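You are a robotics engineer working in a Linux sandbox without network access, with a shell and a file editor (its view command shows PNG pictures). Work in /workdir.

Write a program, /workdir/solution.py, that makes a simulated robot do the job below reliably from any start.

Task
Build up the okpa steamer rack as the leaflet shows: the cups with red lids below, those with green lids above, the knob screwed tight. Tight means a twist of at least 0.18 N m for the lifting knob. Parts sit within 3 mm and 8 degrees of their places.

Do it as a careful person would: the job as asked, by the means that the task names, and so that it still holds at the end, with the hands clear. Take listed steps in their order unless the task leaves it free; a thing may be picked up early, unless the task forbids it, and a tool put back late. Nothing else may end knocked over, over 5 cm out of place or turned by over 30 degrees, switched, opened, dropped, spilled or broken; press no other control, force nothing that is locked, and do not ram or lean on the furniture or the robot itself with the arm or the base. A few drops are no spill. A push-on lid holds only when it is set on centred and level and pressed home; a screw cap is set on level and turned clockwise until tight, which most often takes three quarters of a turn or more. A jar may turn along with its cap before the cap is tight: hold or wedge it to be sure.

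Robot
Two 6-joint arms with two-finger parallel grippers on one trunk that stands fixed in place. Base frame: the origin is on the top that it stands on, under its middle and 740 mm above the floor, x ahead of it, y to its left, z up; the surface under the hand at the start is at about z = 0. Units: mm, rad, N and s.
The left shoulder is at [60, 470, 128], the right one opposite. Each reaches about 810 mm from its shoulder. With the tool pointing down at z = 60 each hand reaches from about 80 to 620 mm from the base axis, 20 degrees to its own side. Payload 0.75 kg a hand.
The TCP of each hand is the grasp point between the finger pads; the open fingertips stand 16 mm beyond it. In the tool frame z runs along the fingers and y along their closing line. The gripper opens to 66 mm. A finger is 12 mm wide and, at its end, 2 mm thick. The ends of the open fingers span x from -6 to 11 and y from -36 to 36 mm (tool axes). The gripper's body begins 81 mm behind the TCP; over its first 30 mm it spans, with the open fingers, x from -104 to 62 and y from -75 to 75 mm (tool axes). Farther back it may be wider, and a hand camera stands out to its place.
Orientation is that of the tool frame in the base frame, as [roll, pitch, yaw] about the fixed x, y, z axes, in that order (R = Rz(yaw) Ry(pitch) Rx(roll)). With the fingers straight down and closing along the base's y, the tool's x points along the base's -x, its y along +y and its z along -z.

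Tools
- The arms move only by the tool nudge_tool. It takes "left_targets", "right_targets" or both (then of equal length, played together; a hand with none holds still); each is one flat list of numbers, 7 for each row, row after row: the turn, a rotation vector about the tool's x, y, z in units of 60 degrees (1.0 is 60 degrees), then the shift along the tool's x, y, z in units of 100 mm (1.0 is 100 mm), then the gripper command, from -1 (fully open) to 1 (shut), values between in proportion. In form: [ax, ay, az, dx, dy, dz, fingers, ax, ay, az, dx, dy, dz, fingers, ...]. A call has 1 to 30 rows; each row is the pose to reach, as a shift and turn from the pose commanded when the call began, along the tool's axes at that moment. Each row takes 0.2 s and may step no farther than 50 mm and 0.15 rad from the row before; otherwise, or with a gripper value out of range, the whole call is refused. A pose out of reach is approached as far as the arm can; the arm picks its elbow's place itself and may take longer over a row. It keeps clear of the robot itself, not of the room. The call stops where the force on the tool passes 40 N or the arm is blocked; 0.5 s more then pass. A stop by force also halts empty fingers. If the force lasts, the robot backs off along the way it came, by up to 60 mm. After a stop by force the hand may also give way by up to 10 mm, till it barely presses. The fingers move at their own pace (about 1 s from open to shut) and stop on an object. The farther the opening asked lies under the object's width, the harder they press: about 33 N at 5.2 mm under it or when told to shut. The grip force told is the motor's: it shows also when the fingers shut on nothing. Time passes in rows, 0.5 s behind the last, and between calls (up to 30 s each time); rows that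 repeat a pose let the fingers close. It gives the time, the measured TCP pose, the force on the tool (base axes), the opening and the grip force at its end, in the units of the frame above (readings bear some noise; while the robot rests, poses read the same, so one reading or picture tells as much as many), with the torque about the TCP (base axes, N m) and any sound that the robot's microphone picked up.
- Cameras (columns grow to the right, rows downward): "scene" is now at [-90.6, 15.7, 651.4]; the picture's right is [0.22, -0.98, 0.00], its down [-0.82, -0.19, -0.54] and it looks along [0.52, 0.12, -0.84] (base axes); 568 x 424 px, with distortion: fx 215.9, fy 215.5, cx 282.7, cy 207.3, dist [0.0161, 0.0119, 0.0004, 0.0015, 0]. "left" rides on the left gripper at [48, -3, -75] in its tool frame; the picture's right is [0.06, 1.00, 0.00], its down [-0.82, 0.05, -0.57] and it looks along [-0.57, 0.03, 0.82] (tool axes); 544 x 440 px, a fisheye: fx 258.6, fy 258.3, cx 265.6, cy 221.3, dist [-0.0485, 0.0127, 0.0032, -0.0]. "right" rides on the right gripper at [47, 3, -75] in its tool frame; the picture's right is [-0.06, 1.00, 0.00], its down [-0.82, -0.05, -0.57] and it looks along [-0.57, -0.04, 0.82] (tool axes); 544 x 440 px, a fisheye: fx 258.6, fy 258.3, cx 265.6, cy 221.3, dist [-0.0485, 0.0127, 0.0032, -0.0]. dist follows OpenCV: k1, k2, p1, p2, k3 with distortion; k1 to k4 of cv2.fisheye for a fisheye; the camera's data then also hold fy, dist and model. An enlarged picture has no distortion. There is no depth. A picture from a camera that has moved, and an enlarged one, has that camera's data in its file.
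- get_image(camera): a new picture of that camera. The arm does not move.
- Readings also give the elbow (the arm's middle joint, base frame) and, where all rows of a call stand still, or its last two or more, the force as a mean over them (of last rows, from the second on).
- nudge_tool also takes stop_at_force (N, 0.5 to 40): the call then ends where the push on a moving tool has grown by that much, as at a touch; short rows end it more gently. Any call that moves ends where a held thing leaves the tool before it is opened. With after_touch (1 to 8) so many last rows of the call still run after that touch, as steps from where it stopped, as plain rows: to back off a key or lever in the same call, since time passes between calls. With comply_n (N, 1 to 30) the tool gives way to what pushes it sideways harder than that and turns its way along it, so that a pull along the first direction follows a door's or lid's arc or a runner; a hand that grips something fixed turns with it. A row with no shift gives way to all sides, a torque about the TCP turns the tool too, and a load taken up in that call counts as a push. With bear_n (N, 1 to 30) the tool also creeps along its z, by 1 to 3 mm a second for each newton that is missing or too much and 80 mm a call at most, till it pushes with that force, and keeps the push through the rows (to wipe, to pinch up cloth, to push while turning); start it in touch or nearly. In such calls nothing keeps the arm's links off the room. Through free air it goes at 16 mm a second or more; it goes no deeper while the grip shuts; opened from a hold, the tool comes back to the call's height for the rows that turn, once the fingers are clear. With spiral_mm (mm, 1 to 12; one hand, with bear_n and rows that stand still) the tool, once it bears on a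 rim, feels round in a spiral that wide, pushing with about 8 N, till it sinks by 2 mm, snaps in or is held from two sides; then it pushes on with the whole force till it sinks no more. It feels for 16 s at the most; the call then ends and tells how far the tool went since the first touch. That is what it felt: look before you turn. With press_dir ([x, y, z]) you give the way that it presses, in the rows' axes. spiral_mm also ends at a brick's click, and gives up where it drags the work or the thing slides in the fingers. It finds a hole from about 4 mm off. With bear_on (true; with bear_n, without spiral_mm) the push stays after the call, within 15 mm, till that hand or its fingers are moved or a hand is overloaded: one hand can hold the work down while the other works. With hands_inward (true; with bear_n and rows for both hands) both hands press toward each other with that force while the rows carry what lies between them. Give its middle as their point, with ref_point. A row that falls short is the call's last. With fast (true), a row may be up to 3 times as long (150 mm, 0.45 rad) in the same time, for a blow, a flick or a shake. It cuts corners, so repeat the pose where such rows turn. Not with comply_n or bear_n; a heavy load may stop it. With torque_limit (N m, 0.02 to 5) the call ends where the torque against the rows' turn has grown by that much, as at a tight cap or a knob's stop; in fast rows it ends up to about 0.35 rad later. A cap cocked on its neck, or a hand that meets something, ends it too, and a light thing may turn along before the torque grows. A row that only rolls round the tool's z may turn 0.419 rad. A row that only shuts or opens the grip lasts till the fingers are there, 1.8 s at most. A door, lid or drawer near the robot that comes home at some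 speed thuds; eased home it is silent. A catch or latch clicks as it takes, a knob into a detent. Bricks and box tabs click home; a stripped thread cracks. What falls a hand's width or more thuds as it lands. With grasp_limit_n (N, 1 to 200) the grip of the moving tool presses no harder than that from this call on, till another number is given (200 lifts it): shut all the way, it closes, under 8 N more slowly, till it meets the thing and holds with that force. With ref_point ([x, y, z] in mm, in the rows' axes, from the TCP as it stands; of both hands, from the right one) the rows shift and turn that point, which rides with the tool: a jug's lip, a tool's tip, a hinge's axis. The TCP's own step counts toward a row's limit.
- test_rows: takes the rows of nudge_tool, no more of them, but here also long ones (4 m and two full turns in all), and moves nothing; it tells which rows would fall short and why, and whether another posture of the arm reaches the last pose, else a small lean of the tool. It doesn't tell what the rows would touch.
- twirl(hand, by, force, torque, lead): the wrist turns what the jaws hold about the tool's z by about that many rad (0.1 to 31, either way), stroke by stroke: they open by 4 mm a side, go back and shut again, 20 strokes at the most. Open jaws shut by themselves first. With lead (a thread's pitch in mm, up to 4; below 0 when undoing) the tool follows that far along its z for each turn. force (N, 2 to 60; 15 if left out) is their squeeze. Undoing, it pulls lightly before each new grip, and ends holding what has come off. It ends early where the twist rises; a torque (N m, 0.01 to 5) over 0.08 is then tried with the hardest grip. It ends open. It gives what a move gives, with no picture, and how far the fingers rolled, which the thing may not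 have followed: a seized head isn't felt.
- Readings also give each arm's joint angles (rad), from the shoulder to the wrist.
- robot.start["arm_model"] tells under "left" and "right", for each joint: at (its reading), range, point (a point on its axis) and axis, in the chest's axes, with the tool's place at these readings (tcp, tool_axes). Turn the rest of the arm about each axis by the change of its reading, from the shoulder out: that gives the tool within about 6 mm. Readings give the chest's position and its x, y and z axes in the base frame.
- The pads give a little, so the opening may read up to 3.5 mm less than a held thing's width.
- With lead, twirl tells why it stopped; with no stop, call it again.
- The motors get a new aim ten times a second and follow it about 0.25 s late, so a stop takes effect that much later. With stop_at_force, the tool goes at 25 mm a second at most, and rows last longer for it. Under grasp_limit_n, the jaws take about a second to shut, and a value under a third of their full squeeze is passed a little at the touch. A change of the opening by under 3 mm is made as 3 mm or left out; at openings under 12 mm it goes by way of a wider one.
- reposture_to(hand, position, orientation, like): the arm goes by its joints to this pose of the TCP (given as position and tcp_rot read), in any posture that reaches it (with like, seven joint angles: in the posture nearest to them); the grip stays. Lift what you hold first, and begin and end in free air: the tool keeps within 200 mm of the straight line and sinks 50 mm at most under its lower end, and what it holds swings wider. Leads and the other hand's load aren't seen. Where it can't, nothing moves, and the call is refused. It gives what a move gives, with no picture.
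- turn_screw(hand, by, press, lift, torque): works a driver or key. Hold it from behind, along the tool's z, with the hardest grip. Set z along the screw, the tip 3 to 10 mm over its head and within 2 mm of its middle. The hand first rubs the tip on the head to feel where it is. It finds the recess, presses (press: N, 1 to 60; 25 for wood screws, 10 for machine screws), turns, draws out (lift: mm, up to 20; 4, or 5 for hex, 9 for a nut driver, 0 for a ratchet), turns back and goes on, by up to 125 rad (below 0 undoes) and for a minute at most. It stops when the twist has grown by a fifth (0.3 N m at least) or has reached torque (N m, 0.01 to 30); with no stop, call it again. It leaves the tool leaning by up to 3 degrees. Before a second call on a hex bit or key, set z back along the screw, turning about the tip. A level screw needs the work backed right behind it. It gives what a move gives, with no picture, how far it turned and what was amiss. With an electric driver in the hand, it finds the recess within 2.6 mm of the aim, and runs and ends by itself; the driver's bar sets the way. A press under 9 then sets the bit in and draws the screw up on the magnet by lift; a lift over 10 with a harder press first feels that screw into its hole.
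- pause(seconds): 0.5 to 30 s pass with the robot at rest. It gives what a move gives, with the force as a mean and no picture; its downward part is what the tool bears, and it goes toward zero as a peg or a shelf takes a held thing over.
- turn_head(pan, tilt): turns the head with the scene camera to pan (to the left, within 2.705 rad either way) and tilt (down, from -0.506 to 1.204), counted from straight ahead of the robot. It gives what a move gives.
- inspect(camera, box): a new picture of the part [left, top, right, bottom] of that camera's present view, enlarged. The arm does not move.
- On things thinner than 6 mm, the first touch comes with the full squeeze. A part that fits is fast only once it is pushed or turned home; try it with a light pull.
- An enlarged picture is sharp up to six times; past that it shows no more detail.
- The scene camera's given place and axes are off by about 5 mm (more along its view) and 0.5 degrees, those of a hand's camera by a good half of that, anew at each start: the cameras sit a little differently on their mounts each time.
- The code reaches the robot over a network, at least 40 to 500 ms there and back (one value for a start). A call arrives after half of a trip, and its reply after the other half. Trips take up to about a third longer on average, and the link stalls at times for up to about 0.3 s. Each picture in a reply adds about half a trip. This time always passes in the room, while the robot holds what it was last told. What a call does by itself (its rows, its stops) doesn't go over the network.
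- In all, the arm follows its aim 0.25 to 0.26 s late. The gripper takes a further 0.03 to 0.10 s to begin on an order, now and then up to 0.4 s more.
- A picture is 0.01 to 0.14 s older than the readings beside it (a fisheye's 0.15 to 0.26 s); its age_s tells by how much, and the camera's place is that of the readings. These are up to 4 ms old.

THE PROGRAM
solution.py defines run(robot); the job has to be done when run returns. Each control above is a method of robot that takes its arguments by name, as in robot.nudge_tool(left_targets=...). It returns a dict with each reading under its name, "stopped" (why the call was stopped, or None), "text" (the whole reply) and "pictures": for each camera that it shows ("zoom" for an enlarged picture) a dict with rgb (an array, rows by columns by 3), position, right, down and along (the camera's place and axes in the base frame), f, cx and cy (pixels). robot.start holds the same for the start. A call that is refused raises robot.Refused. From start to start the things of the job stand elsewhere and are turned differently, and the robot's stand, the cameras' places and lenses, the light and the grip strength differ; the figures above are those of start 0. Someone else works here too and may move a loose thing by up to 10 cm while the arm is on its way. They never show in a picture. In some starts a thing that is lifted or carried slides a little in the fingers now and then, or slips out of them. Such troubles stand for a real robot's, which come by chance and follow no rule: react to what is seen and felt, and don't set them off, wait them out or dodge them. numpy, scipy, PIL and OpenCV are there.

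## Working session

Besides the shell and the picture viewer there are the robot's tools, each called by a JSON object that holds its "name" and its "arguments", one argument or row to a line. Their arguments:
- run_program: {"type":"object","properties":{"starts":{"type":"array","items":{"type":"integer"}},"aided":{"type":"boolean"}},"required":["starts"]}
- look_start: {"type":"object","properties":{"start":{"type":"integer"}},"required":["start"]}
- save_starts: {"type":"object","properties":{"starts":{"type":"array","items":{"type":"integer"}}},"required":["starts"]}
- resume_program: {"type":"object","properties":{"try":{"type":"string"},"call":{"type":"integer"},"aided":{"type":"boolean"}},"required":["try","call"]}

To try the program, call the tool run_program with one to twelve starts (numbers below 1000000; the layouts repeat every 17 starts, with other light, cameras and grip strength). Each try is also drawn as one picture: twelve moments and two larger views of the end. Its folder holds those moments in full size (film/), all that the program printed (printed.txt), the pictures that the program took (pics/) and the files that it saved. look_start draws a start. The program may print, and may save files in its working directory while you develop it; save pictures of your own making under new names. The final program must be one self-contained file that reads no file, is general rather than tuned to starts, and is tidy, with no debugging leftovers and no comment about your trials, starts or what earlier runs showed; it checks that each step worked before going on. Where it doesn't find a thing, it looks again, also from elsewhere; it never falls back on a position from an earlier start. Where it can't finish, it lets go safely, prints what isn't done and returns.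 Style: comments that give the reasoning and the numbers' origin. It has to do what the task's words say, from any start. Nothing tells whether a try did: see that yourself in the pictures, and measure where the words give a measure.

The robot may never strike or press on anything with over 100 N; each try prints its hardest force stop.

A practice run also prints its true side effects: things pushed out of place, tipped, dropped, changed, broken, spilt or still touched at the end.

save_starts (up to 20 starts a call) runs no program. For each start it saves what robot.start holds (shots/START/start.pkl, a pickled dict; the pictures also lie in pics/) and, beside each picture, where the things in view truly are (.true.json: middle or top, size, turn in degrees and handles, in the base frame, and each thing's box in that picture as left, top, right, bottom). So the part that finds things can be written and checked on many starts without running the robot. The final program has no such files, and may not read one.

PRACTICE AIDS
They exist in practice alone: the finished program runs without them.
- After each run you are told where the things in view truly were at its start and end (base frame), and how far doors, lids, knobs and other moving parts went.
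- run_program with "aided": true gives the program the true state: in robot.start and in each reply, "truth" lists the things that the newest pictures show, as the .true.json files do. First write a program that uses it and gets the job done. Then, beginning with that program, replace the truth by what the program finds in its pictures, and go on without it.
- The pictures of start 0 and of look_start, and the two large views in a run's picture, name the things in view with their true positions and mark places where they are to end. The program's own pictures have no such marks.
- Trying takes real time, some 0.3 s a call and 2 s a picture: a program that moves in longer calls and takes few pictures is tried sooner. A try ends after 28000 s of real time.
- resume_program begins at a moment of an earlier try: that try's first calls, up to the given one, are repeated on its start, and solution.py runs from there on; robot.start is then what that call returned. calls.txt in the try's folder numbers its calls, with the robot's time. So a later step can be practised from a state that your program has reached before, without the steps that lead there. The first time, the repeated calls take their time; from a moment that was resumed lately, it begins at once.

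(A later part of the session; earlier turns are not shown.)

View /tmp/m3.png

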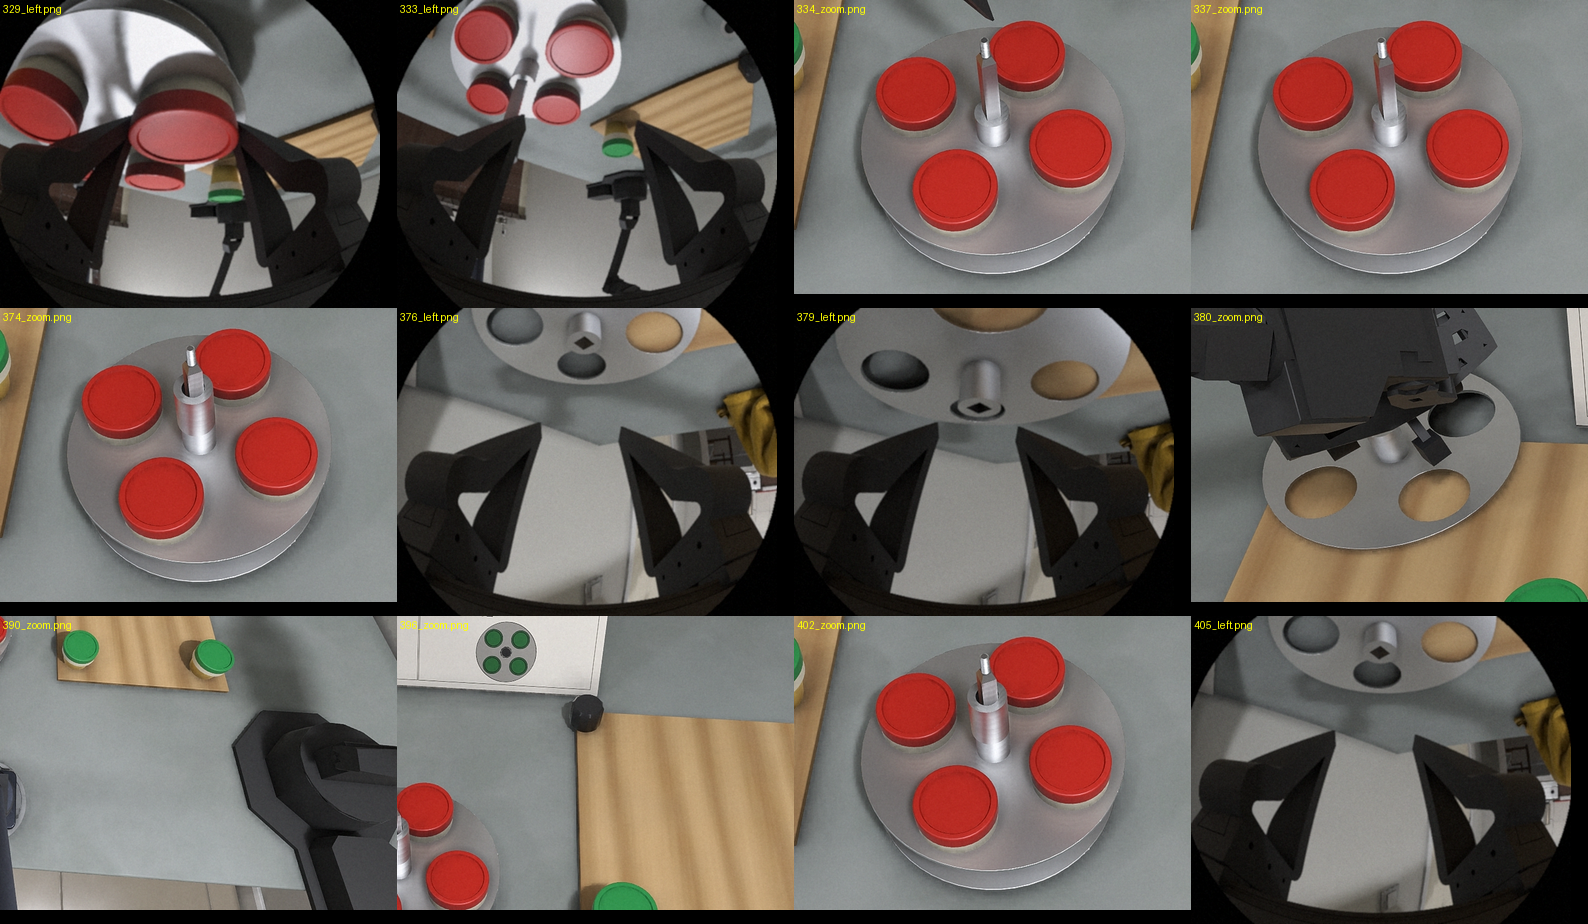

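{"name": "run_program", "arguments": {
  "starts": [180,181,182,183,184,185,186,187,188,189,190,191]
}}

```text
start 180: the program ran to its end; ended at 936 s after 609 calls; force stops 0; side effects: none; picture: runs/045_start180/film.png
truly, at the start (base frame, mm): steamer stand middle [274.0, -39.0, 80.0], turned 4.0 degrees; steamer tier middle [444.0, 298.0, 24.0], turned -180.0 degrees; red okpa cup middle [276.0, 244.0, 35.0], turned -113.0 degrees; red okpa cup middle [240.0, -367.0, 35.0], turned -142.0 degrees; red okpa cup middle [33.0, 331.0, 26.0], turned 79.0 degrees; red okpa cup middle [356.0, -228.0, 35.0], turned 2.0 degrees; steamer tier middle [445.0, -404.0, 24.0], turned -12.0 degrees; green okpa cup middle [252.0, -459.0, 35.0], turned -115.0 degrees; green okpa cup middle [75.0, 167.0, 26.0], turned 152.0 degrees; green okpa cup middle [211.0, -223.0, 35.0], turned -95.0 degrees; green okpa cup middle [365.0, 134.0, 35.0], turned -30.0 degrees; spacer sleeve middle [489.0, 77.0, 20.0], turned 175.0 degrees; lifting knob middle [489.0, 4.0, 14.0], turned -97.0 degrees; yellow t-shirt middle [300.0, 544.0, 35.0], its own corners (two of the hem, then the upper outer ends) [[295.0, 463.0, 2.0], [277.0, 539.0, 1.0], [398.0, 560.0, 1.0], [227.0, 483.0, 3.0]], the middle of its top edge [353.0, 636.0, 2.0], 17% lying open; right cup board middle [347.0, -340.0, 5.0], turned -90.0 degrees; left cup board middle [365.0, 256.0, 5.0], turned -89.0 degrees
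truly, at the end (base frame, mm): steamer stand middle [275.0, -42.0, 80.0], turned 4.0 degrees; steamer tier middle [275.0, -42.0, 60.0], turned 95.0 degrees; red okpa cup middle [230.0, -2.0, 44.0], turned -130.0 degrees; red okpa cup middle [320.0, -81.0, 44.0], turned -124.0 degrees; red okpa cup middle [238.0, -87.0, 44.0], turned 32.0 degrees; steamer tier middle [275.0, -42.0, 130.0], turned 95.0 degrees; green okpa cup middle [320.0, -80.0, 114.0], turned -17.0 degrees; green okpa cup middle [312.0, 3.0, 114.0], turned -132.0 degrees; green okpa cup middle [237.0, -87.0, 114.0], turned -85.0 degrees; green okpa cup middle [230.0, -4.0, 114.0], turned -55.0 degrees; lifting knob middle [275.0, -42.0, 159.0], turned -148.0 degrees; yellow t-shirt middle [300.0, 544.0, 35.0], its own corners (two of the hem, then the upper outer ends) [[295.0, 463.0, 2.0], [277.0, 539.0, 1.0], [398.0, 560.0, 1.0], [227.0, 483.0, 3.0]], the middle of its top edge [353.0, 636.0, 2.0], 17% lying open; right cup board middle [347.0, -340.0, 5.0], turned -90.0 degrees; left cup board middle [365.0, 256.0, 5.0], turned -89.0 degrees
The rack is built and its knob is tight.

start 181: the program ran to its end; ended at 845 s after 574 calls; force stops 0; side effects: none; picture: runs/045_start181/film.png
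truly, at the start (base frame, mm): steamer stand middle [290.0, 144.0, 80.0], turned -64.0 degrees; steamer tier middle [418.0, 490.0, 24.0], turned -90.0 degrees; red okpa cup middle [260.0, 553.0, 35.0], turned -15.0 degrees; red okpa cup middle [238.0, -165.0, 35.0], turned 130.0 degrees; red okpa cup middle [207.0, 445.0, 35.0], turned 96.0 degrees; red okpa cup middle [336.0, -55.0, 35.0], turned -119.0 degrees; steamer tier middle [425.0, -267.0, 24.0], turned 103.0 degrees; green okpa cup middle [107.0, -245.0, 26.0], turned 24.0 degrees; green okpa cup middle [135.0, 338.0, 26.0], turned 176.0 degrees; green okpa cup middle [112.0, -34.0, 26.0], turned -1.0 degrees; green okpa cup middle [412.0, 333.0, 35.0], turned 83.0 degrees; spacer sleeve middle [484.0, 73.0, 20.0], turned 156.0 degrees; lifting knob middle [506.0, -28.0, 23.0], turned -68.0 degrees; right cup board middle [360.0, -150.0, 5.0], turned -90.0 degrees; steamer leaflet middle [649.0, 124.0, 133.0], turned -90.0 degrees
truly, at the end (base frame, mm): steamer stand middle [287.0, 147.0, 80.0], turned -66.0 degrees; steamer tier middle [288.0, 146.0, 60.0], turned -156.0 degrees; red okpa cup middle [233.0, 166.0, 44.0], turned -99.0 degrees; red okpa cup middle [343.0, 126.0, 44.0], turned 97.0 degrees; red okpa cup middle [268.0, 91.0, 44.0], turned -90.0 degrees; steamer tier middle [287.0, 146.0, 130.0], turned -156.0 degrees; green okpa cup middle [342.0, 126.0, 114.0], turned -46.0 degrees; green okpa cup middle [267.0, 92.0, 114.0], turned 168.0 degrees; green okpa cup middle [233.0, 167.0, 114.0], turned 25.0 degrees; green okpa cup middle [309.0, 202.0, 114.0], turned 62.0 degrees; lifting knob middle [287.0, 147.0, 159.0], turned -41.0 degrees; left cup board middle [360.0, 450.0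, 5.0], turned -90.0 degrees; yellow t-shirt middle [300.0, 744.0, 35.0], its own corners (two of the hem, then the upper outer ends) [[295.0, 663.0, 2.0], [277.0, 739.0, 1.0], [398.0, 760.0, 1.0], [227.0, 683.0, 3.0]], the middle of its top edge [353.0, 836.0, 2.0], 17% lying open; right cup board middle [360.0, -150.0, 5.0], turned -90.0 degrees
The rack is built and its knob is tight.

start 182: the program ran to its end; ended at 949 s after 673 calls; force stops 0; side effects: steam knob is still touched; picture: runs/045_start182/film.png
truly, at the start (base frame, mm): steamer stand middle [271.0, 96.0, 80.0], turned 176.0 degrees; steamer tier middle [396.0, 396.0, 24.0], turned 93.0 degrees; red okpa cup middle [204.0, 465.0, 35.0], turned 103.0 degrees; red okpa cup middle [20.0, -296.0, 26.0], turned 34.0 degrees; red okpa cup middle [66.0, 237.0, 26.0], turned 124.0 degrees; red okpa cup middle [444.0, -90.0, 25.0], turned -176.0 degrees; steamer tier middle [485.0, -334.0, 24.0], turned 95.0 degrees; green okpa cup middle [261.0, -363.0, 35.0], turned 149.0 degrees; green okpa cup middle [238.0, 379.0, 35.0], turned 130.0 degrees; green okpa cup middle [258.0, -262.0, 35.0], turned -175.0 degrees; green okpa cup middle [482.0, -22.0, 26.0], turned -22.0 degrees; spacer sleeve middle [325.0, 266.0, 29.0], turned 6.0 degrees; lifting knob middle [499.0, 116.0, 14.0], turned 27.0 degrees; yellow t-shirt middle [300.0, 644.0, 35.0], its own corners (two of the hem, then the upper outer ends) [[295.0, 563.0, 2.0], [277.0, 639.0, 1.0], [398.0, 660.0, 1.0], [227.0, 583.0, 3.0]], the middle of its top edge [353.0, 736.0, 2.0], 17% lying open; right cup board middle [354.0, -281.0, 5.0], turned -91.0 degrees; left cup board middle [360.0, 365.0, 5.0], turned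 -90.0 degrees
truly, at the end (base frame, mm): steamer stand middle [232.0, 6.0, 80.0], turned 175.0 degrees; steamer tier middle [233.0, 6.0, 130.0], turned -5.0 degrees; red okpa cup middle [277.0, 45.0, 44.0], turned 94.0 degrees; red okpa cup middle [270.0, -39.0, 44.0], turned -70.0 degrees; red okpa cup middle [194.0, 51.0, 44.0], turned 143.0 degrees; red okpa cup middle [187.0, -33.0, 44.0], turned 121.0 degrees; steamer tier middle [232.0, 6.0, 60.0], turned 175.0 degrees; green okpa cup middle [270.0, -39.0, 114.0], turned 163.0 degrees; green okpa cup middle [194.0, 52.0, 114.0], turned 95.0 degrees; green okpa cup middle [188.0, -32.0, 114.0], turned -146.0 degrees; green okpa cup middle [278.0, 43.0, 114.0], turned -9.0 degrees; lifting knob middle [330.0, 474.0, 250.0], turned 76.0 degrees; left cup board middle [360.0, 365.0, 5.0], turned -90.0 degrees; yellow t-shirt middle [300.0, 644.0, 35.0], its own corners (two of the hem, then the upper outer ends) [[295.0, 563.0, 2.0], [277.0, 639.0, 1.0], [398.0, 660.0, 1.0], [227.0, 583.0, 3.0]], the middle of its top edge [353.0, 736.0, 2.0], 17% lying open; right cup board middle [354.0, -281.0, 5.0], turned -91.0 degrees
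Looking again: the rack has been moved.
Looking again: the rack or the knob over it is not where it was.
Looking again: the rack or the knob over it is not where it was.
Looking again: there is no place to set the knob down.
Looking again: the rack or the knob over it is not where it was.
Looking again: there is no place to set the knob down.
Looking again: the rack or the knob over it is not where it was.
Looking again: there is no place to set the knob down.
Looking again: there is no place to set the knob down.
Looking again: there is no place to set the knob down.
The left hand could not be cleared: there is no place to set the knob down.
Not done: knob, tightening the knob.

start 183: the program ran to its end; ended at 896 s after 649 calls; force stops 0; side effects: none; picture: runs/045_start183/film.png
truly, at the start (base frame, mm): steamer stand middle [328.0, 171.0, 80.0], turned 166.0 degrees; steamer tier middle [418.0, 490.0, 24.0], turned -90.0 degrees; red okpa cup middle [152.0, 603.0, 25.0], turned 16.0 degrees; red okpa cup middle [238.0, -165.0, 35.0], turned 130.0 degrees; red okpa cup middle [275.0, 341.0, 35.0], turned -50.0 degrees; red okpa cup middle [334.0, 45.0, 25.0], turned -165.0 degrees; steamer tier middle [443.0, -248.0, 24.0], turned -59.0 degrees; green okpa cup middle [151.0, -267.0, 26.0], turned -146.0 degrees; green okpa cup middle [144.0, 312.0, 26.0], turned -174.0 degrees; green okpa cup middle [154.0, -16.0, 25.0], turned -117.0 degrees; green okpa cup middle [380.0, 328.0, 35.0], turned 93.0 degrees; spacer sleeve middle [490.0, 205.0, 20.0], turned -113.0 degrees; lifting knob middle [464.0, -53.0, 23.0], turned -39.0 degrees; right cup board middle [360.0, -150.0, 5.0], turned -90.0 degrees; steamer leaflet middle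 [640.0, 245.0, 133.0], turned -89.0 degrees; left cup board middle [360.0, 450.0, 5.0], turned -90.0 degrees
truly, at the end (base frame, mm): steamer stand middle [329.0, 171.0, 80.0], turned 166.0 degrees; steamer tier middle [329.0, 171.0, 60.0], turned -105.0 degrees; red okpa cup middle [279.0, 140.0, 44.0], turned -156.0 degrees; red okpa cup middle [300.0, 223.0, 44.0], turned -66.0 degrees; red okpa cup middle [359.0, 120.0, 44.0], turned -166.0 degrees; steamer tier middle [329.0, 171.0, 130.0], turned 76.0 degrees; green okpa cup middle [360.0, 121.0, 114.0], turned 71.0 degrees; green okpa cup middle [280.0, 140.0, 114.0], turned -168.0 degrees; green okpa cup middle [379.0, 202.0, 114.0], turned -62.0 degrees; green okpa cup middle [298.0, 222.0, 114.0], turned 70.0 degrees; lifting knob middle [329.0, 171.0, 159.0], turned -59.0 degrees; left cup board middle [360.0, 450.0, 5.0], turned -90.0 degrees; yellow t-shirt middle [300.0, 744.0, 35.0], its own corners (two of the hem, then the upper outer ends) [[295.0, 663.0, 2.0], [277.0, 739.0, 1.0], [398.0, 760.0, 1.0], [227.0, 683.0, 3.0]], the middle of its top edge [353.0, 836.0, 2.0], 17% lying open; right cup board middle [360.0, -150.0, 5.0], turned -90.0 degrees; steamer leaflet middle [640.0, 245.0, 133.0], turned -89.0 degrees
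The rack is built and its knob is tight.

start 184: the program ran to its end; ended at 773 s after 584 calls; force stops 0; side effects: none; picture: runs/045_start184/film.png
truly, at the start (base frame, mm): steamer stand middle [278.0, -52.0, 80.0], turned 86.0 degrees; steamer tier middle [479.0, 303.0, 24.0], turned -93.0 degrees; red okpa cup middle [51.0, 294.0, 26.0], turned -108.0 degrees; red okpa cup middle [273.0, -316.0, 35.0], turned -119.0 degrees; red okpa cup middle [130.0, 148.0, 26.0], turned 23.0 degrees; red okpa cup middle [469.0, -228.0, 35.0], turned -173.0 degrees; steamer tier middle [494.0, -395.0, 24.0], turned 88.0 degrees; green okpa cup middle [233.0, -442.0, 35.0], turned 88.0 degrees; green okpa cup middle [274.0, 382.0, 35.0], turned -11.0 degrees; green okpa cup middle [126.0, -212.0, 26.0], turned -110.0 degrees; green okpa cup middle [366.0, 112.0, 35.0], turned 40.0 degrees; spacer sleeve middle [460.0, 75.0, 13.0], turned -2.0 degrees; lifting knob middle [466.0, -57.0, 14.0], turned 9.0 degrees; yellow t-shirt middle [300.0, 544.0, 35.0], its own corners (two of the hem, then the upper outer ends) [[295.0, 463.0, 2.0], [277.0, 539.0, 1.0], [398.0, 560.0, 1.0], [227.0, 483.0, 3.0]], the middle of its top edge [353.0, 636.0, 2.0], 17% lying open; right cup board middle [358.0, -343.0, 5.0], turned -92.0 degrees; left cup board middle [360.0, 250.0, 5.0], turned -90.0 degrees
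truly, at the end (base frame, mm): steamer stand middle [278.0, -50.0, 80.0], turned 86.0 degrees; steamer tier middle [278.0, -50.0, 60.0], turned 175.0 degrees; red okpa cup middle [323.0, -12.0, 44.0], turned -10.0 degrees; red okpa cup middle [232.0, -89.0, 44.0], turned -54.0 degrees; red okpa cup middle [239.0, -5.0, 44.0], turned 39.0 degrees; red okpa cup middle [317.0, -96.0, 44.0], turned -145.0 degrees; steamer tier middle [278.0, -50.0, 130.0], turned 176.0 degrees; green okpa cup middle [316.0, -95.0, 114.0], turned 142.0 degrees; green okpa cup middle [322.0, -12.0, 114.0], turned 13.0 degrees; green okpa cup middle [233.0, -90.0, 114.0], turned -91.0 degrees; green okpa cup middle [240.0, -6.0, 114.0], turned 23.0 degrees; lifting knob middle [278.0, -50.0, 159.0], turned 11.0 degrees; yellow t-shirt middle [300.0, 544.0, 35.0], its own corners (two of the hem, then the upper outer ends) [[295.0, 463.0, 2.0], [277.0, 539.0, 1.0], [398.0, 560.0, 1.0], [227.0, 483.0, 3.0]], the middle of its top edge [353.0, 636.0, 2.0], 17% lying open; right cup board middle [358.0, -343.0, 5.0], turned -92.0 degrees; left cup board middle [360.0, 250.0, 5.0], turned -90.0 degrees
Looking again: the green cup is no longer where it was.
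The rack is built and its knob is tight.

start 185: the program ran to its end; ended at 853 s after 564 calls; force stops 0; side effects: none; picture: runs/045_start185/film.png
truly, at the start (base frame, mm): steamer stand middle [307.0, 40.0, 80.0], turned 86.0 degrees; steamer tier middle [448.0, 381.0, 24.0], turned 175.0 degrees; red okpa cup middle [101.0, 221.0, 26.0], turned 45.0 degrees; red okpa cup middle [238.0, -245.0, 35.0], turned 128.0 degrees; red okpa cup middle [268.0, 343.0, 35.0], turned -140.0 degrees; red okpa cup middle [475.0, 61.0, 26.0], turned -18.0 degrees; steamer tier middle [485.0, -301.0, 24.0], turned -65.0 degrees; green okpa cup middle [264.0, -350.0, 35.0], turned 124.0 degrees; green okpa cup middle [158.0, 351.0, 26.0], turned -103.0 degrees; green okpa cup middle [242.0, -157.0, 35.0], turned 168.0 degrees; green okpa cup middle [404.0, 163.0, 25.0], turned 180.0 degrees; spacer sleeve middle [472.0, 138.0, 20.0], turned 141.0 degrees; lifting knob middle [488.0, -38.0, 14.0], turned -126.0 degrees; yellow t-shirt middle [300.0, 644.0, 35.0], its own corners (two of the hem, then the upper outer ends) [[295.0, 563.0, 2.0], [277.0, 639.0, 1.0], [398.0, 660.0, 1.0], [227.0, 583.0, 3.0]], the middle of its top edge [353.0, 736.0, 2.0], 17% lying open; right cup board middle [361.0, -235.0, 5.0], turned -92.0 degrees; left cup board middle [360.0, 350.0, 5.0], turned -90.0 degrees
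truly, at the end (base frame, mm): steamer stand middle [308.0, 42.0, 80.0], turned 86.0 degrees; steamer tier middle [308.0, 42.0, 130.0], turned 86.0 degrees; red okpa cup middle [263.0, 4.0, 44.0], turned 75.0 degrees; red okpa cup middle [347.0, -3.0, 44.0], turned 94.0 degrees; red okpa cup middle [268.0, 87.0, 44.0], turned -163.0 degrees; steamer tier middle [308.0, 42.0, 60.0], turned -4.0 degrees; green okpa cup middle [346.0, -2.0, 114.0], turned 79.0 degrees; green okpa cup middle [268.0, 87.0, 114.0], turned -121.0 degrees; green okpa cup middle [264.0, 3.0, 114.0], turned 176.0 degrees; green okpa cup middle [352.0, 81.0, 114.0], turned -142.0 degrees; lifting knob middle [308.0, 42.0, 159.0], turned -128.0 degrees; left cup board middle [360.0, 350.0, 5.0], turned -90.0 degrees; yellow t-shirt middle [300.0, 644.0, 35.0], its own corners (two of the hem, then the upper outer ends) [[295.0, 563.0, 2.0], [277.0, 639.0, 1.0], [398.0, 660.0, 1.0], [227.0, 583.0, 3.0]], the middle of its top edge [353.0, 736.0, 2.0], 17% lying open; right cup board middle [361.0, -235.0, 5.0], turned -92.0 degrees
The rack is built and its knob is tight.

start 186: the program ran to its end; ended at 824 s after 658 calls; force stops 0; side effects: none; picture: runs/045_start186/film.png
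truly, at the start (base frame, mm): steamer stand middle [325.0, 7.0, 80.0], turned -91.0 degrees; steamer tier middle [424.0, 384.0, 24.0], turned -89.0 degrees; red okpa cup middle [53.0, 252.0, 26.0], turned -119.0 degrees; red okpa cup middle [241.0, -267.0, 35.0], turned 131.0 degrees; red okpa cup middle [139.0, 303.0, 26.0], turned -3.0 degrees; red okpa cup middle [478.0, 33.0, 26.0], turned 95.0 degrees; steamer tier middle [445.0, -346.0, 24.0], turned 161.0 degrees; green okpa cup middle [206.0, -361.0, 35.0], turned -124.0 degrees; green okpa cup middle [236.0, 214.0, 35.0], turned 153.0 degrees; green okpa cup middle [114.0, -113.0, 26.0], turned -82.0 degrees; green okpa cup middle [398.0, 183.0, 30.0], turned -105.0 degrees; spacer sleeve middle [370.0, 258.0, 29.0], turned 133.0 degrees; lifting knob middle [494.0, -44.0, 14.0], turned -124.0 degrees; right cup board middle [363.0, -251.0, 5.0], turned -89.0 degrees; left cup board middle [366.0, 344.0, 5.0], turned -89.0 degrees; yellow t-shirt middle [300.0, 644.0, 35.0], its own corners (two of the hem, then the upper outer ends) [[295.0, 563.0, 2.0], [277.0, 639.0, 1.0], [398.0, 661.0, 1.0], [227.0, 583.0, 3.0]], the middle of its top edge [352.0, 736.0, 2.0], 17% lying open
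truly, at the end (base frame, mm): steamer stand middle [328.0, 12.0, 80.0], turned -92.0 degrees; steamer tier middle [329.0, 12.0, 130.0], turned 179.0 degrees; red okpa cup middle [288.0, 56.0, 44.0], turned -116.0 degrees; red okpa cup middle [286.0, -27.0, 44.0], turned 177.0 degrees; red okpa cup middle [369.0, -30.0, 44.0], turned -49.0 degrees; red okpa cup middle [371.0, 54.0, 44.0], turned 57.0 degrees; steamer tier middle [328.0, 12.0, 60.0], turned 178.0 degrees; green okpa cup middle [369.0, -32.0, 114.0], turned -167.0 degrees; green okpa cup middle [289.0, 54.0, 114.0], turned 140.0 degrees; green okpa cup middle [286.0, -29.0, 114.0], turned -111.0 degrees; green okpa cup middle [371.0, 53.0, 114.0], turned -105.0 degrees; lifting knob middle [328.0, 12.0, 159.0], turned 145.0 degrees; left cup board middle [366.0, 344.0, 5.0], turned -89.0 degrees; yellow t-shirt middle [300.0, 644.0, 35.0], its own corners (two of the hem, then the upper outer ends) [[295.0, 563.0, 2.0], [277.0, 639.0, 1.0], [398.0, 661.0, 1.0], [227.0, 583.0, 3.0]], the middle of its top edge [352.0, 736.0, 2.0], 17% lying open; right cup board middle [363.0, -251.0, 5.0], turned -89.0 degrees
Looking again: the knob does not go onto the rod.
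The rack is built and its knob is tight.

start 187: the program ran to its end; ended at 927 s after 613 calls; force stops 0; side effects: none; picture: runs/045_start187/film.png
truly, at the start (base frame, mm): steamer stand middle [339.0, 150.0, 80.0], turned 90.0 degrees; steamer tier middle [407.0, 474.0, 24.0], turned 85.0 degrees; red okpa cup middle [113.0, 291.0, 26.0], turned -158.0 degrees; red okpa cup middle [261.0, -224.0, 35.0], turned 100.0 degrees; red okpa cup middle [233.0, 519.0, 35.0], turned -72.0 degrees; red okpa cup middle [328.0, -68.0, 35.0], turned 79.0 degrees; steamer tier middle [425.0, -278.0, 24.0], turned -102.0 degrees; green okpa cup middle [238.0, -303.0, 35.0], turned 90.0 degrees; green okpa cup middle [204.0, 430.0, 35.0], turned 5.0 degrees; green okpa cup middle [111.0, -67.0, 26.0], turned 134.0 degrees; green okpa cup middle [472.0, 312.0, 35.0], turned 75.0 degrees; spacer sleeve middle [473.0, 154.0, 20.0], turned 31.0 degrees; lifting knob middle [484.0, 75.0, 14.0], turned 10.0 degrees; right cup board middle [360.0, -200.0, 5.0], turned -90.0 degrees; steamer leaflet middle [640.0, 100.0, 133.0], turned -90.0 degrees; left cup board middle [360.0, 400.0, 5.0], turned -90.0 degrees
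truly, at the end (base frame, mm): steamer stand middle [343.0, 151.0, 80.0], turned 89.0 degrees; steamer tier middle [343.0, 151.0, 60.0], turned -1.0 degrees; red okpa cup middle [302.0, 193.0, 44.0], turned 164.0 degrees; red okpa cup middle [383.0, 109.0, 44.0], turned 31.0 degrees; red okpa cup middle [301.0, 109.0, 44.0], turned 135.0 degrees; steamer tier middle [343.0, 150.0, 130.0], turned 0.0 degrees; green okpa cup middle [385.0, 109.0, 114.0], turned 56.0 degrees; green okpa cup middle [301.0, 192.0, 114.0], turned -34.0 degrees; green okpa cup middle [301.0, 108.0, 114.0], turned 155.0 degrees; green okpa cup middle [386.0, 193.0, 114.0], turned 44.0 degrees; lifting knob middle [343.0, 151.0, 159.0], turned -18.0 degrees; left cup board middle [360.0, 400.0, 5.0], turned -90.0 degrees; yellow t-shirt middle [300.0, 694.0, 35.0], its own corners (two of the hem, then the upper outer ends) [[295.0, 613.0, 2.0], [277.0, 689.0, 1.0], [398.0, 710.0, 1.0], [227.0, 633.0, 3.0]], the middle of its top edge [353.0, 786.0, 2.0], 17% lying open; right cup board middle [360.0, -200.0, 5.0], turned -90.0 degrees
Looking again: the sleeve is no longer where it was.
The rack is built and its knob is tight.

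start 188: the program ran to its end; ended at 681 s after 554 calls; force stops 0; side effects: none; picture: runs/045_start188/film.png
truly, at the start (base frame, mm): steamer stand middle [336.0, 68.0, 80.0], turned -82.0 degrees; steamer tier middle [414.0, 421.0, 24.0], turned 89.0 degrees; red okpa cup middle [86.0, 333.0, 26.0], turned -81.0 degrees; red okpa cup middle [248.0, -199.0, 35.0], turned 171.0 degrees; red okpa cup middle [115.0, 219.0, 26.0], turned 32.0 degrees; red okpa cup middle [488.0, -35.0, 26.0], turned -78.0 degrees; steamer tier middle [414.0, -372.0, 24.0], turned -175.0 degrees; green okpa cup middle [251.0, -337.0, 35.0], turned 130.0 degrees; green okpa cup middle [271.0, 356.0, 35.0], turned -178.0 degrees; green okpa cup middle [234.0, -110.0, 35.0], turned 27.0 degrees; green okpa cup middle [397.0, 226.0, 35.0], turned 85.0 degrees; spacer sleeve middle [475.0, 269.0, 29.0], turned -175.0 degrees; lifting knob middle [387.0, -162.0, 23.0], turned -96.0 degrees; yellow t-shirt middle [300.0, 644.0, 35.0], its own corners (two of the hem, then the upper outer ends) [[295.0, 563.0, 2.0], [277.0, 639.0, 1.0], [398.0, 661.0, 1.0], [227.0, 583.0, 3.0]], the middle of its top edge [352.0, 736.0, 2.0], 17% lying open; right cup board middle [354.0, -251.0, 5.0], turned -90.0 degrees; left cup board middle [360.0, 350.0, 5.0], turned -90.0 degrees
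truly, at the end (base frame, mm): steamer stand middle [337.0, 67.0, 80.0], turned -83.0 degrees; steamer tier middle [337.0, 67.0, 60.0], turned 6.0 degrees; red okpa cup middle [375.0, 113.0, 44.0], turned -1.0 degrees; red okpa cup middle [300.0, 21.0, 44.0], turned -142.0 degrees; red okpa cup middle [291.0, 104.0, 44.0], turned 49.0 degrees; red okpa cup middle [384.0, 30.0, 44.0], turned -51.0 degrees; steamer tier middle [338.0, 67.0, 130.0], turned -83.0 degrees; green okpa cup middle [385.0, 29.0, 114.0], turned 109.0 degrees; green okpa cup middle [375.0, 114.0, 114.0], turned 161.0 degrees; green okpa cup middle [302.0, 21.0, 114.0], turned -16.0 degrees; green okpa cup middle [292.0, 104.0, 114.0], turned 56.0 degrees; lifting knob middle [337.0, 67.0, 159.0], turned -140.0 degrees; yellow t-shirt middle [300.0, 644.0, 35.0], its own corners (two of the hem, then the upper outer ends) [[295.0, 563.0, 2.0], [277.0, 639.0, 1.0], [398.0, 661.0, 1.0], [227.0, 583.0, 3.0]], the middle of its top edge [352.0, 736.0, 2.0], 17% lying open; left cup board middle [360.0, 350.0, 5.0], turned -90.0 degrees; right cup board middle [354.0, -251.0, 5.0], turned -90.0 degrees
The rack is built and its knob is tight.

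start 189: the program ran to its end; ended at 727 s after 571 calls; force stops 0; side effects: none; picture: runs/045_start189/film.png
truly, at the start (base frame, mm): steamer stand middle [293.0, 74.0, 80.0], turned 3.0 degrees; steamer tier middle [466.0, 395.0, 24.0], turned -84.0 degrees; red okpa cup middle [250.0, 460.0, 35.0], turned 62.0 degrees; red okpa cup middle [228.0, -261.0, 35.0], turned 130.0 degrees; red okpa cup middle [162.0, 233.0, 26.0], turned 119.0 degrees; red okpa cup middle [481.0, 48.0, 26.0], turned -66.0 degrees; steamer tier middle [432.0, -328.0, 24.0], turned 26.0 degrees; green okpa cup middle [227.0, -349.0, 35.0], turned 90.0 degrees; green okpa cup middle [118.0, 328.0, 26.0], turned -85.0 degrees; green okpa cup middle [205.0, -130.0, 35.0], turned 128.0 degrees; green okpa cup middle [501.0, -56.0, 26.0], turned -90.0 degrees; spacer sleeve middle [468.0, 153.0, 20.0], turned 5.0 degrees; lifting knob middle [423.0, -86.0, 14.0], turned -46.0 degrees; right cup board middle [350.0, -247.0, 5.0], turned -90.0 degrees; steamer leaflet middle [640.0, 50.0, 133.0], turned -90.0 degrees; left cup board middle [351.0, 341.0, 5.0], turned -88.0 degrees
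truly, at the end (base frame, mm): steamer stand middle [295.0, 73.0, 80.0], turned 2.0 degrees; steamer tier middle [296.0, 73.0, 60.0], turned -179.0 degrees; red okpa cup middle [337.0, 32.0, 44.0], turned 106.0 degrees; red okpa cup middle [252.0, 114.0, 44.0], turned 124.0 degrees; red okpa cup middle [255.0, 30.0, 44.0], turned -57.0 degrees; steamer tier middle [296.0, 73.0, 130.0], turned 92.0 degrees; green okpa cup middle [337.0, 115.0, 114.0], turned -161.0 degrees; green okpa cup middle [253.0, 114.0, 114.0], turned -79.0 degrees; green okpa cup middle [339.0, 31.0, 114.0], turned 73.0 degrees; green okpa cup middle [254.0, 30.0, 114.0], turned -60.0 degrees; lifting knob middle [295.0, 73.0, 159.0], turned -71.0 degrees; yellow t-shirt middle [300.0, 644.0, 35.0], its own corners (two of the hem, then the upper outer ends) [[295.0, 563.0, 2.0], [277.0, 639.0, 1.0], [398.0, 660.0, 1.0], [227.0, 583.0, 3.0]], the middle of its top edge [353.0, 736.0, 2.0], 17% lying open; left cup board middle [351.0, 341.0, 5.0], turned -88.0 degrees; right cup board middle [350.0, -247.0, 5.0], turned -90.0 degrees
The rack is built and its knob is tight.

start 190: the program ran to its end; ended at 1216 s after 702 calls; force stops 0; side effects: none; picture: runs/045_start190/film.png
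truly, at the start (base frame, mm): steamer stand middle [311.0, 136.0, 80.0], turned 25.0 degrees; steamer tier middle [418.0, 490.0, 24.0], turned -90.0 degrees; red okpa cup middle [211.0, 587.0, 35.0], turned 1.0 degrees; red okpa cup middle [259.0, -102.0, 35.0], turned -155.0 degrees; red okpa cup middle [101.0, 317.0, 26.0], turned -3.0 degrees; red okpa cup middle [489.0, 88.0, 26.0], turned 173.0 degrees; steamer tier middle [443.0, -281.0, 24.0], turned 174.0 degrees; green okpa cup middle [133.0, -242.0, 26.0], turned 129.0 degrees; green okpa cup middle [213.0, 450.0, 35.0], turned 58.0 degrees; green okpa cup middle [103.0, -23.0, 26.0], turned 113.0 degrees; green okpa cup middle [373.0, 270.0, 25.0], turned -179.0 degrees; spacer sleeve middle [426.0, 279.0, 13.0], turned 0.0 degrees; lifting knob middle [393.0, -60.0, 23.0], turned 149.0 degrees; right cup board middle [360.0, -150.0, 5.0], turned -90.0 degrees; steamer leaflet middle [639.0, 170.0, 133.0], turned -89.0 degrees; left cup board middle [360.0, 450.0, 5.0], turned -90.0 degrees
truly, at the end (base frame, mm): steamer stand middle [312.0, 137.0, 80.0], turned 25.0 degrees; steamer tier middle [312.0, 137.0, 60.0], turned -154.0 degrees; red okpa cup middle [255.0, 156.0, 44.0], turned -110.0 degrees; red okpa cup middle [368.0, 118.0, 44.0], turned 143.0 degrees; red okpa cup middle [292.0, 80.0, 44.0], turned -177.0 degrees; steamer tier middle [312.0, 137.0, 130.0], turned -66.0 degrees; green okpa cup middle [368.0, 116.0, 114.0], turned 43.0 degrees; green okpa cup middle [333.0, 193.0, 114.0], turned 7.0 degrees; green okpa cup middle [289.0, 82.0, 114.0], turned 27.0 degrees; green okpa cup middle [256.0, 158.0, 114.0], turned 143.0 degrees; lifting knob middle [312.0, 137.0, 159.0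], turned 132.0 degrees; left cup board middle [360.0, 450.0, 5.0], turned -90.0 degrees; yellow t-shirt middle [300.0, 744.0, 35.0], its own corners (two of the hem, then the upper outer ends) [[295.0, 663.0, 2.0], [277.0, 739.0, 1.0], [398.0, 761.0, 1.0], [227.0, 683.0, 3.0]], the middle of its top edge [352.0, 836.0, 2.0], 17% lying open; right cup board middle [360.0, -150.0, 5.0], turned -90.0 degrees
Looking again: no sleeve is to be seen.
Looking again: the green cup is no longer where it was.
The rack is built and its knob is tight.

start 191: the program ran to its end; ended at 857 s after 617 calls; force stops 0; side effects: none; picture: runs/045_start191/film.png
truly, at the start (base frame, mm): steamer stand middle [330.0, 50.0, 80.0], turned -90.0 degrees; steamer tier middle [418.0, 390.0, 24.0], turned -90.0 degrees; red okpa cup middle [32.0, 301.0, 26.0], turned -176.0 degrees; red okpa cup middle [270.0, -268.0, 35.0], turned 149.0 degrees; red okpa cup middle [130.0, 233.0, 26.0], turned 121.0 degrees; red okpa cup middle [483.0, 55.0, 26.0], turned -9.0 degrees; steamer tier middle [479.0, -290.0, 24.0], turned -5.0 degrees; green okpa cup middle [238.0, -353.0, 35.0], turned 90.0 degrees; green okpa cup middle [265.0, 377.0, 35.0], turned 63.0 degrees; green okpa cup middle [152.0, -110.0, 25.0], turned -99.0 degrees; green okpa cup middle [330.0, 190.0, 30.0], turned 33.0 degrees; spacer sleeve middle [489.0, 143.0, 20.0], turned -111.0 degrees; lifting knob middle [507.0, -134.0, 23.0], turned 110.0 degrees; yellow t-shirt middle [300.0, 644.0, 35.0], its own corners (two of the hem, then the upper outer ends) [[295.0, 563.0, 2.0], [277.0, 639.0, 1.0], [398.0, 661.0, 1.0], [227.0, 583.0, 3.0]], the middle of its top edge [352.0, 736.0,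 2.0], 17% lying open; right cup board middle [360.0, -250.0, 5.0], turned -90.0 degrees; left cup board middle [360.0, 350.0, 5.0], turned -90.0 degrees
truly, at the end (base frame, mm): steamer stand middle [330.0, 50.0, 80.0], turned -90.0 degrees; steamer tier middle [330.0, 50.0, 60.0], turned 180.0 degrees; red okpa cup middle [372.0, 91.0, 44.0], turned -21.0 degrees; red okpa cup middle [371.0, 9.0, 44.0], turned 81.0 degrees; red okpa cup middle [287.0, 92.0, 44.0], turned 144.0 degrees; red okpa cup middle [288.0, 7.0, 44.0], turned -9.0 degrees; steamer tier middle [330.0, 50.0, 130.0], turned 89.0 degrees; green okpa cup middle [288.0, 8.0, 114.0], turned 61.0 degrees; green okpa cup middle [288.0, 92.0, 114.0], turned 27.0 degrees; green okpa cup middle [370.0, 8.0, 114.0], turned 117.0 degrees; green okpa cup middle [371.0, 92.0, 114.0], turned 47.0 degrees; lifting knob middle [330.0, 50.0, 159.0], turned 125.0 degrees; yellow t-shirt middle [300.0, 644.0, 35.0], its own corners (two of the hem, then the upper outer ends) [[295.0, 563.0, 2.0], [277.0, 639.0, 1.0], [398.0, 661.0, 1.0], [227.0, 583.0, 3.0]], the middle of its top edge [352.0, 736.0, 2.0], 17% lying open; left cup board middle [360.0, 350.0, 5.0], turned -90.0 degrees; right cup board middle [360.0, -250.0, 5.0], turned -90.0 degrees
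Looking again: the right arm stopped short: stopped in row 5 (right hand): the held thing left the tool; the commanded pose is now the measured one.
Looking again: the right arm stopped short: stopped in row 6 (right hand): the held thing left the tool; the commanded pose is now the measured one.
The rack is built and its knob is tight.
```

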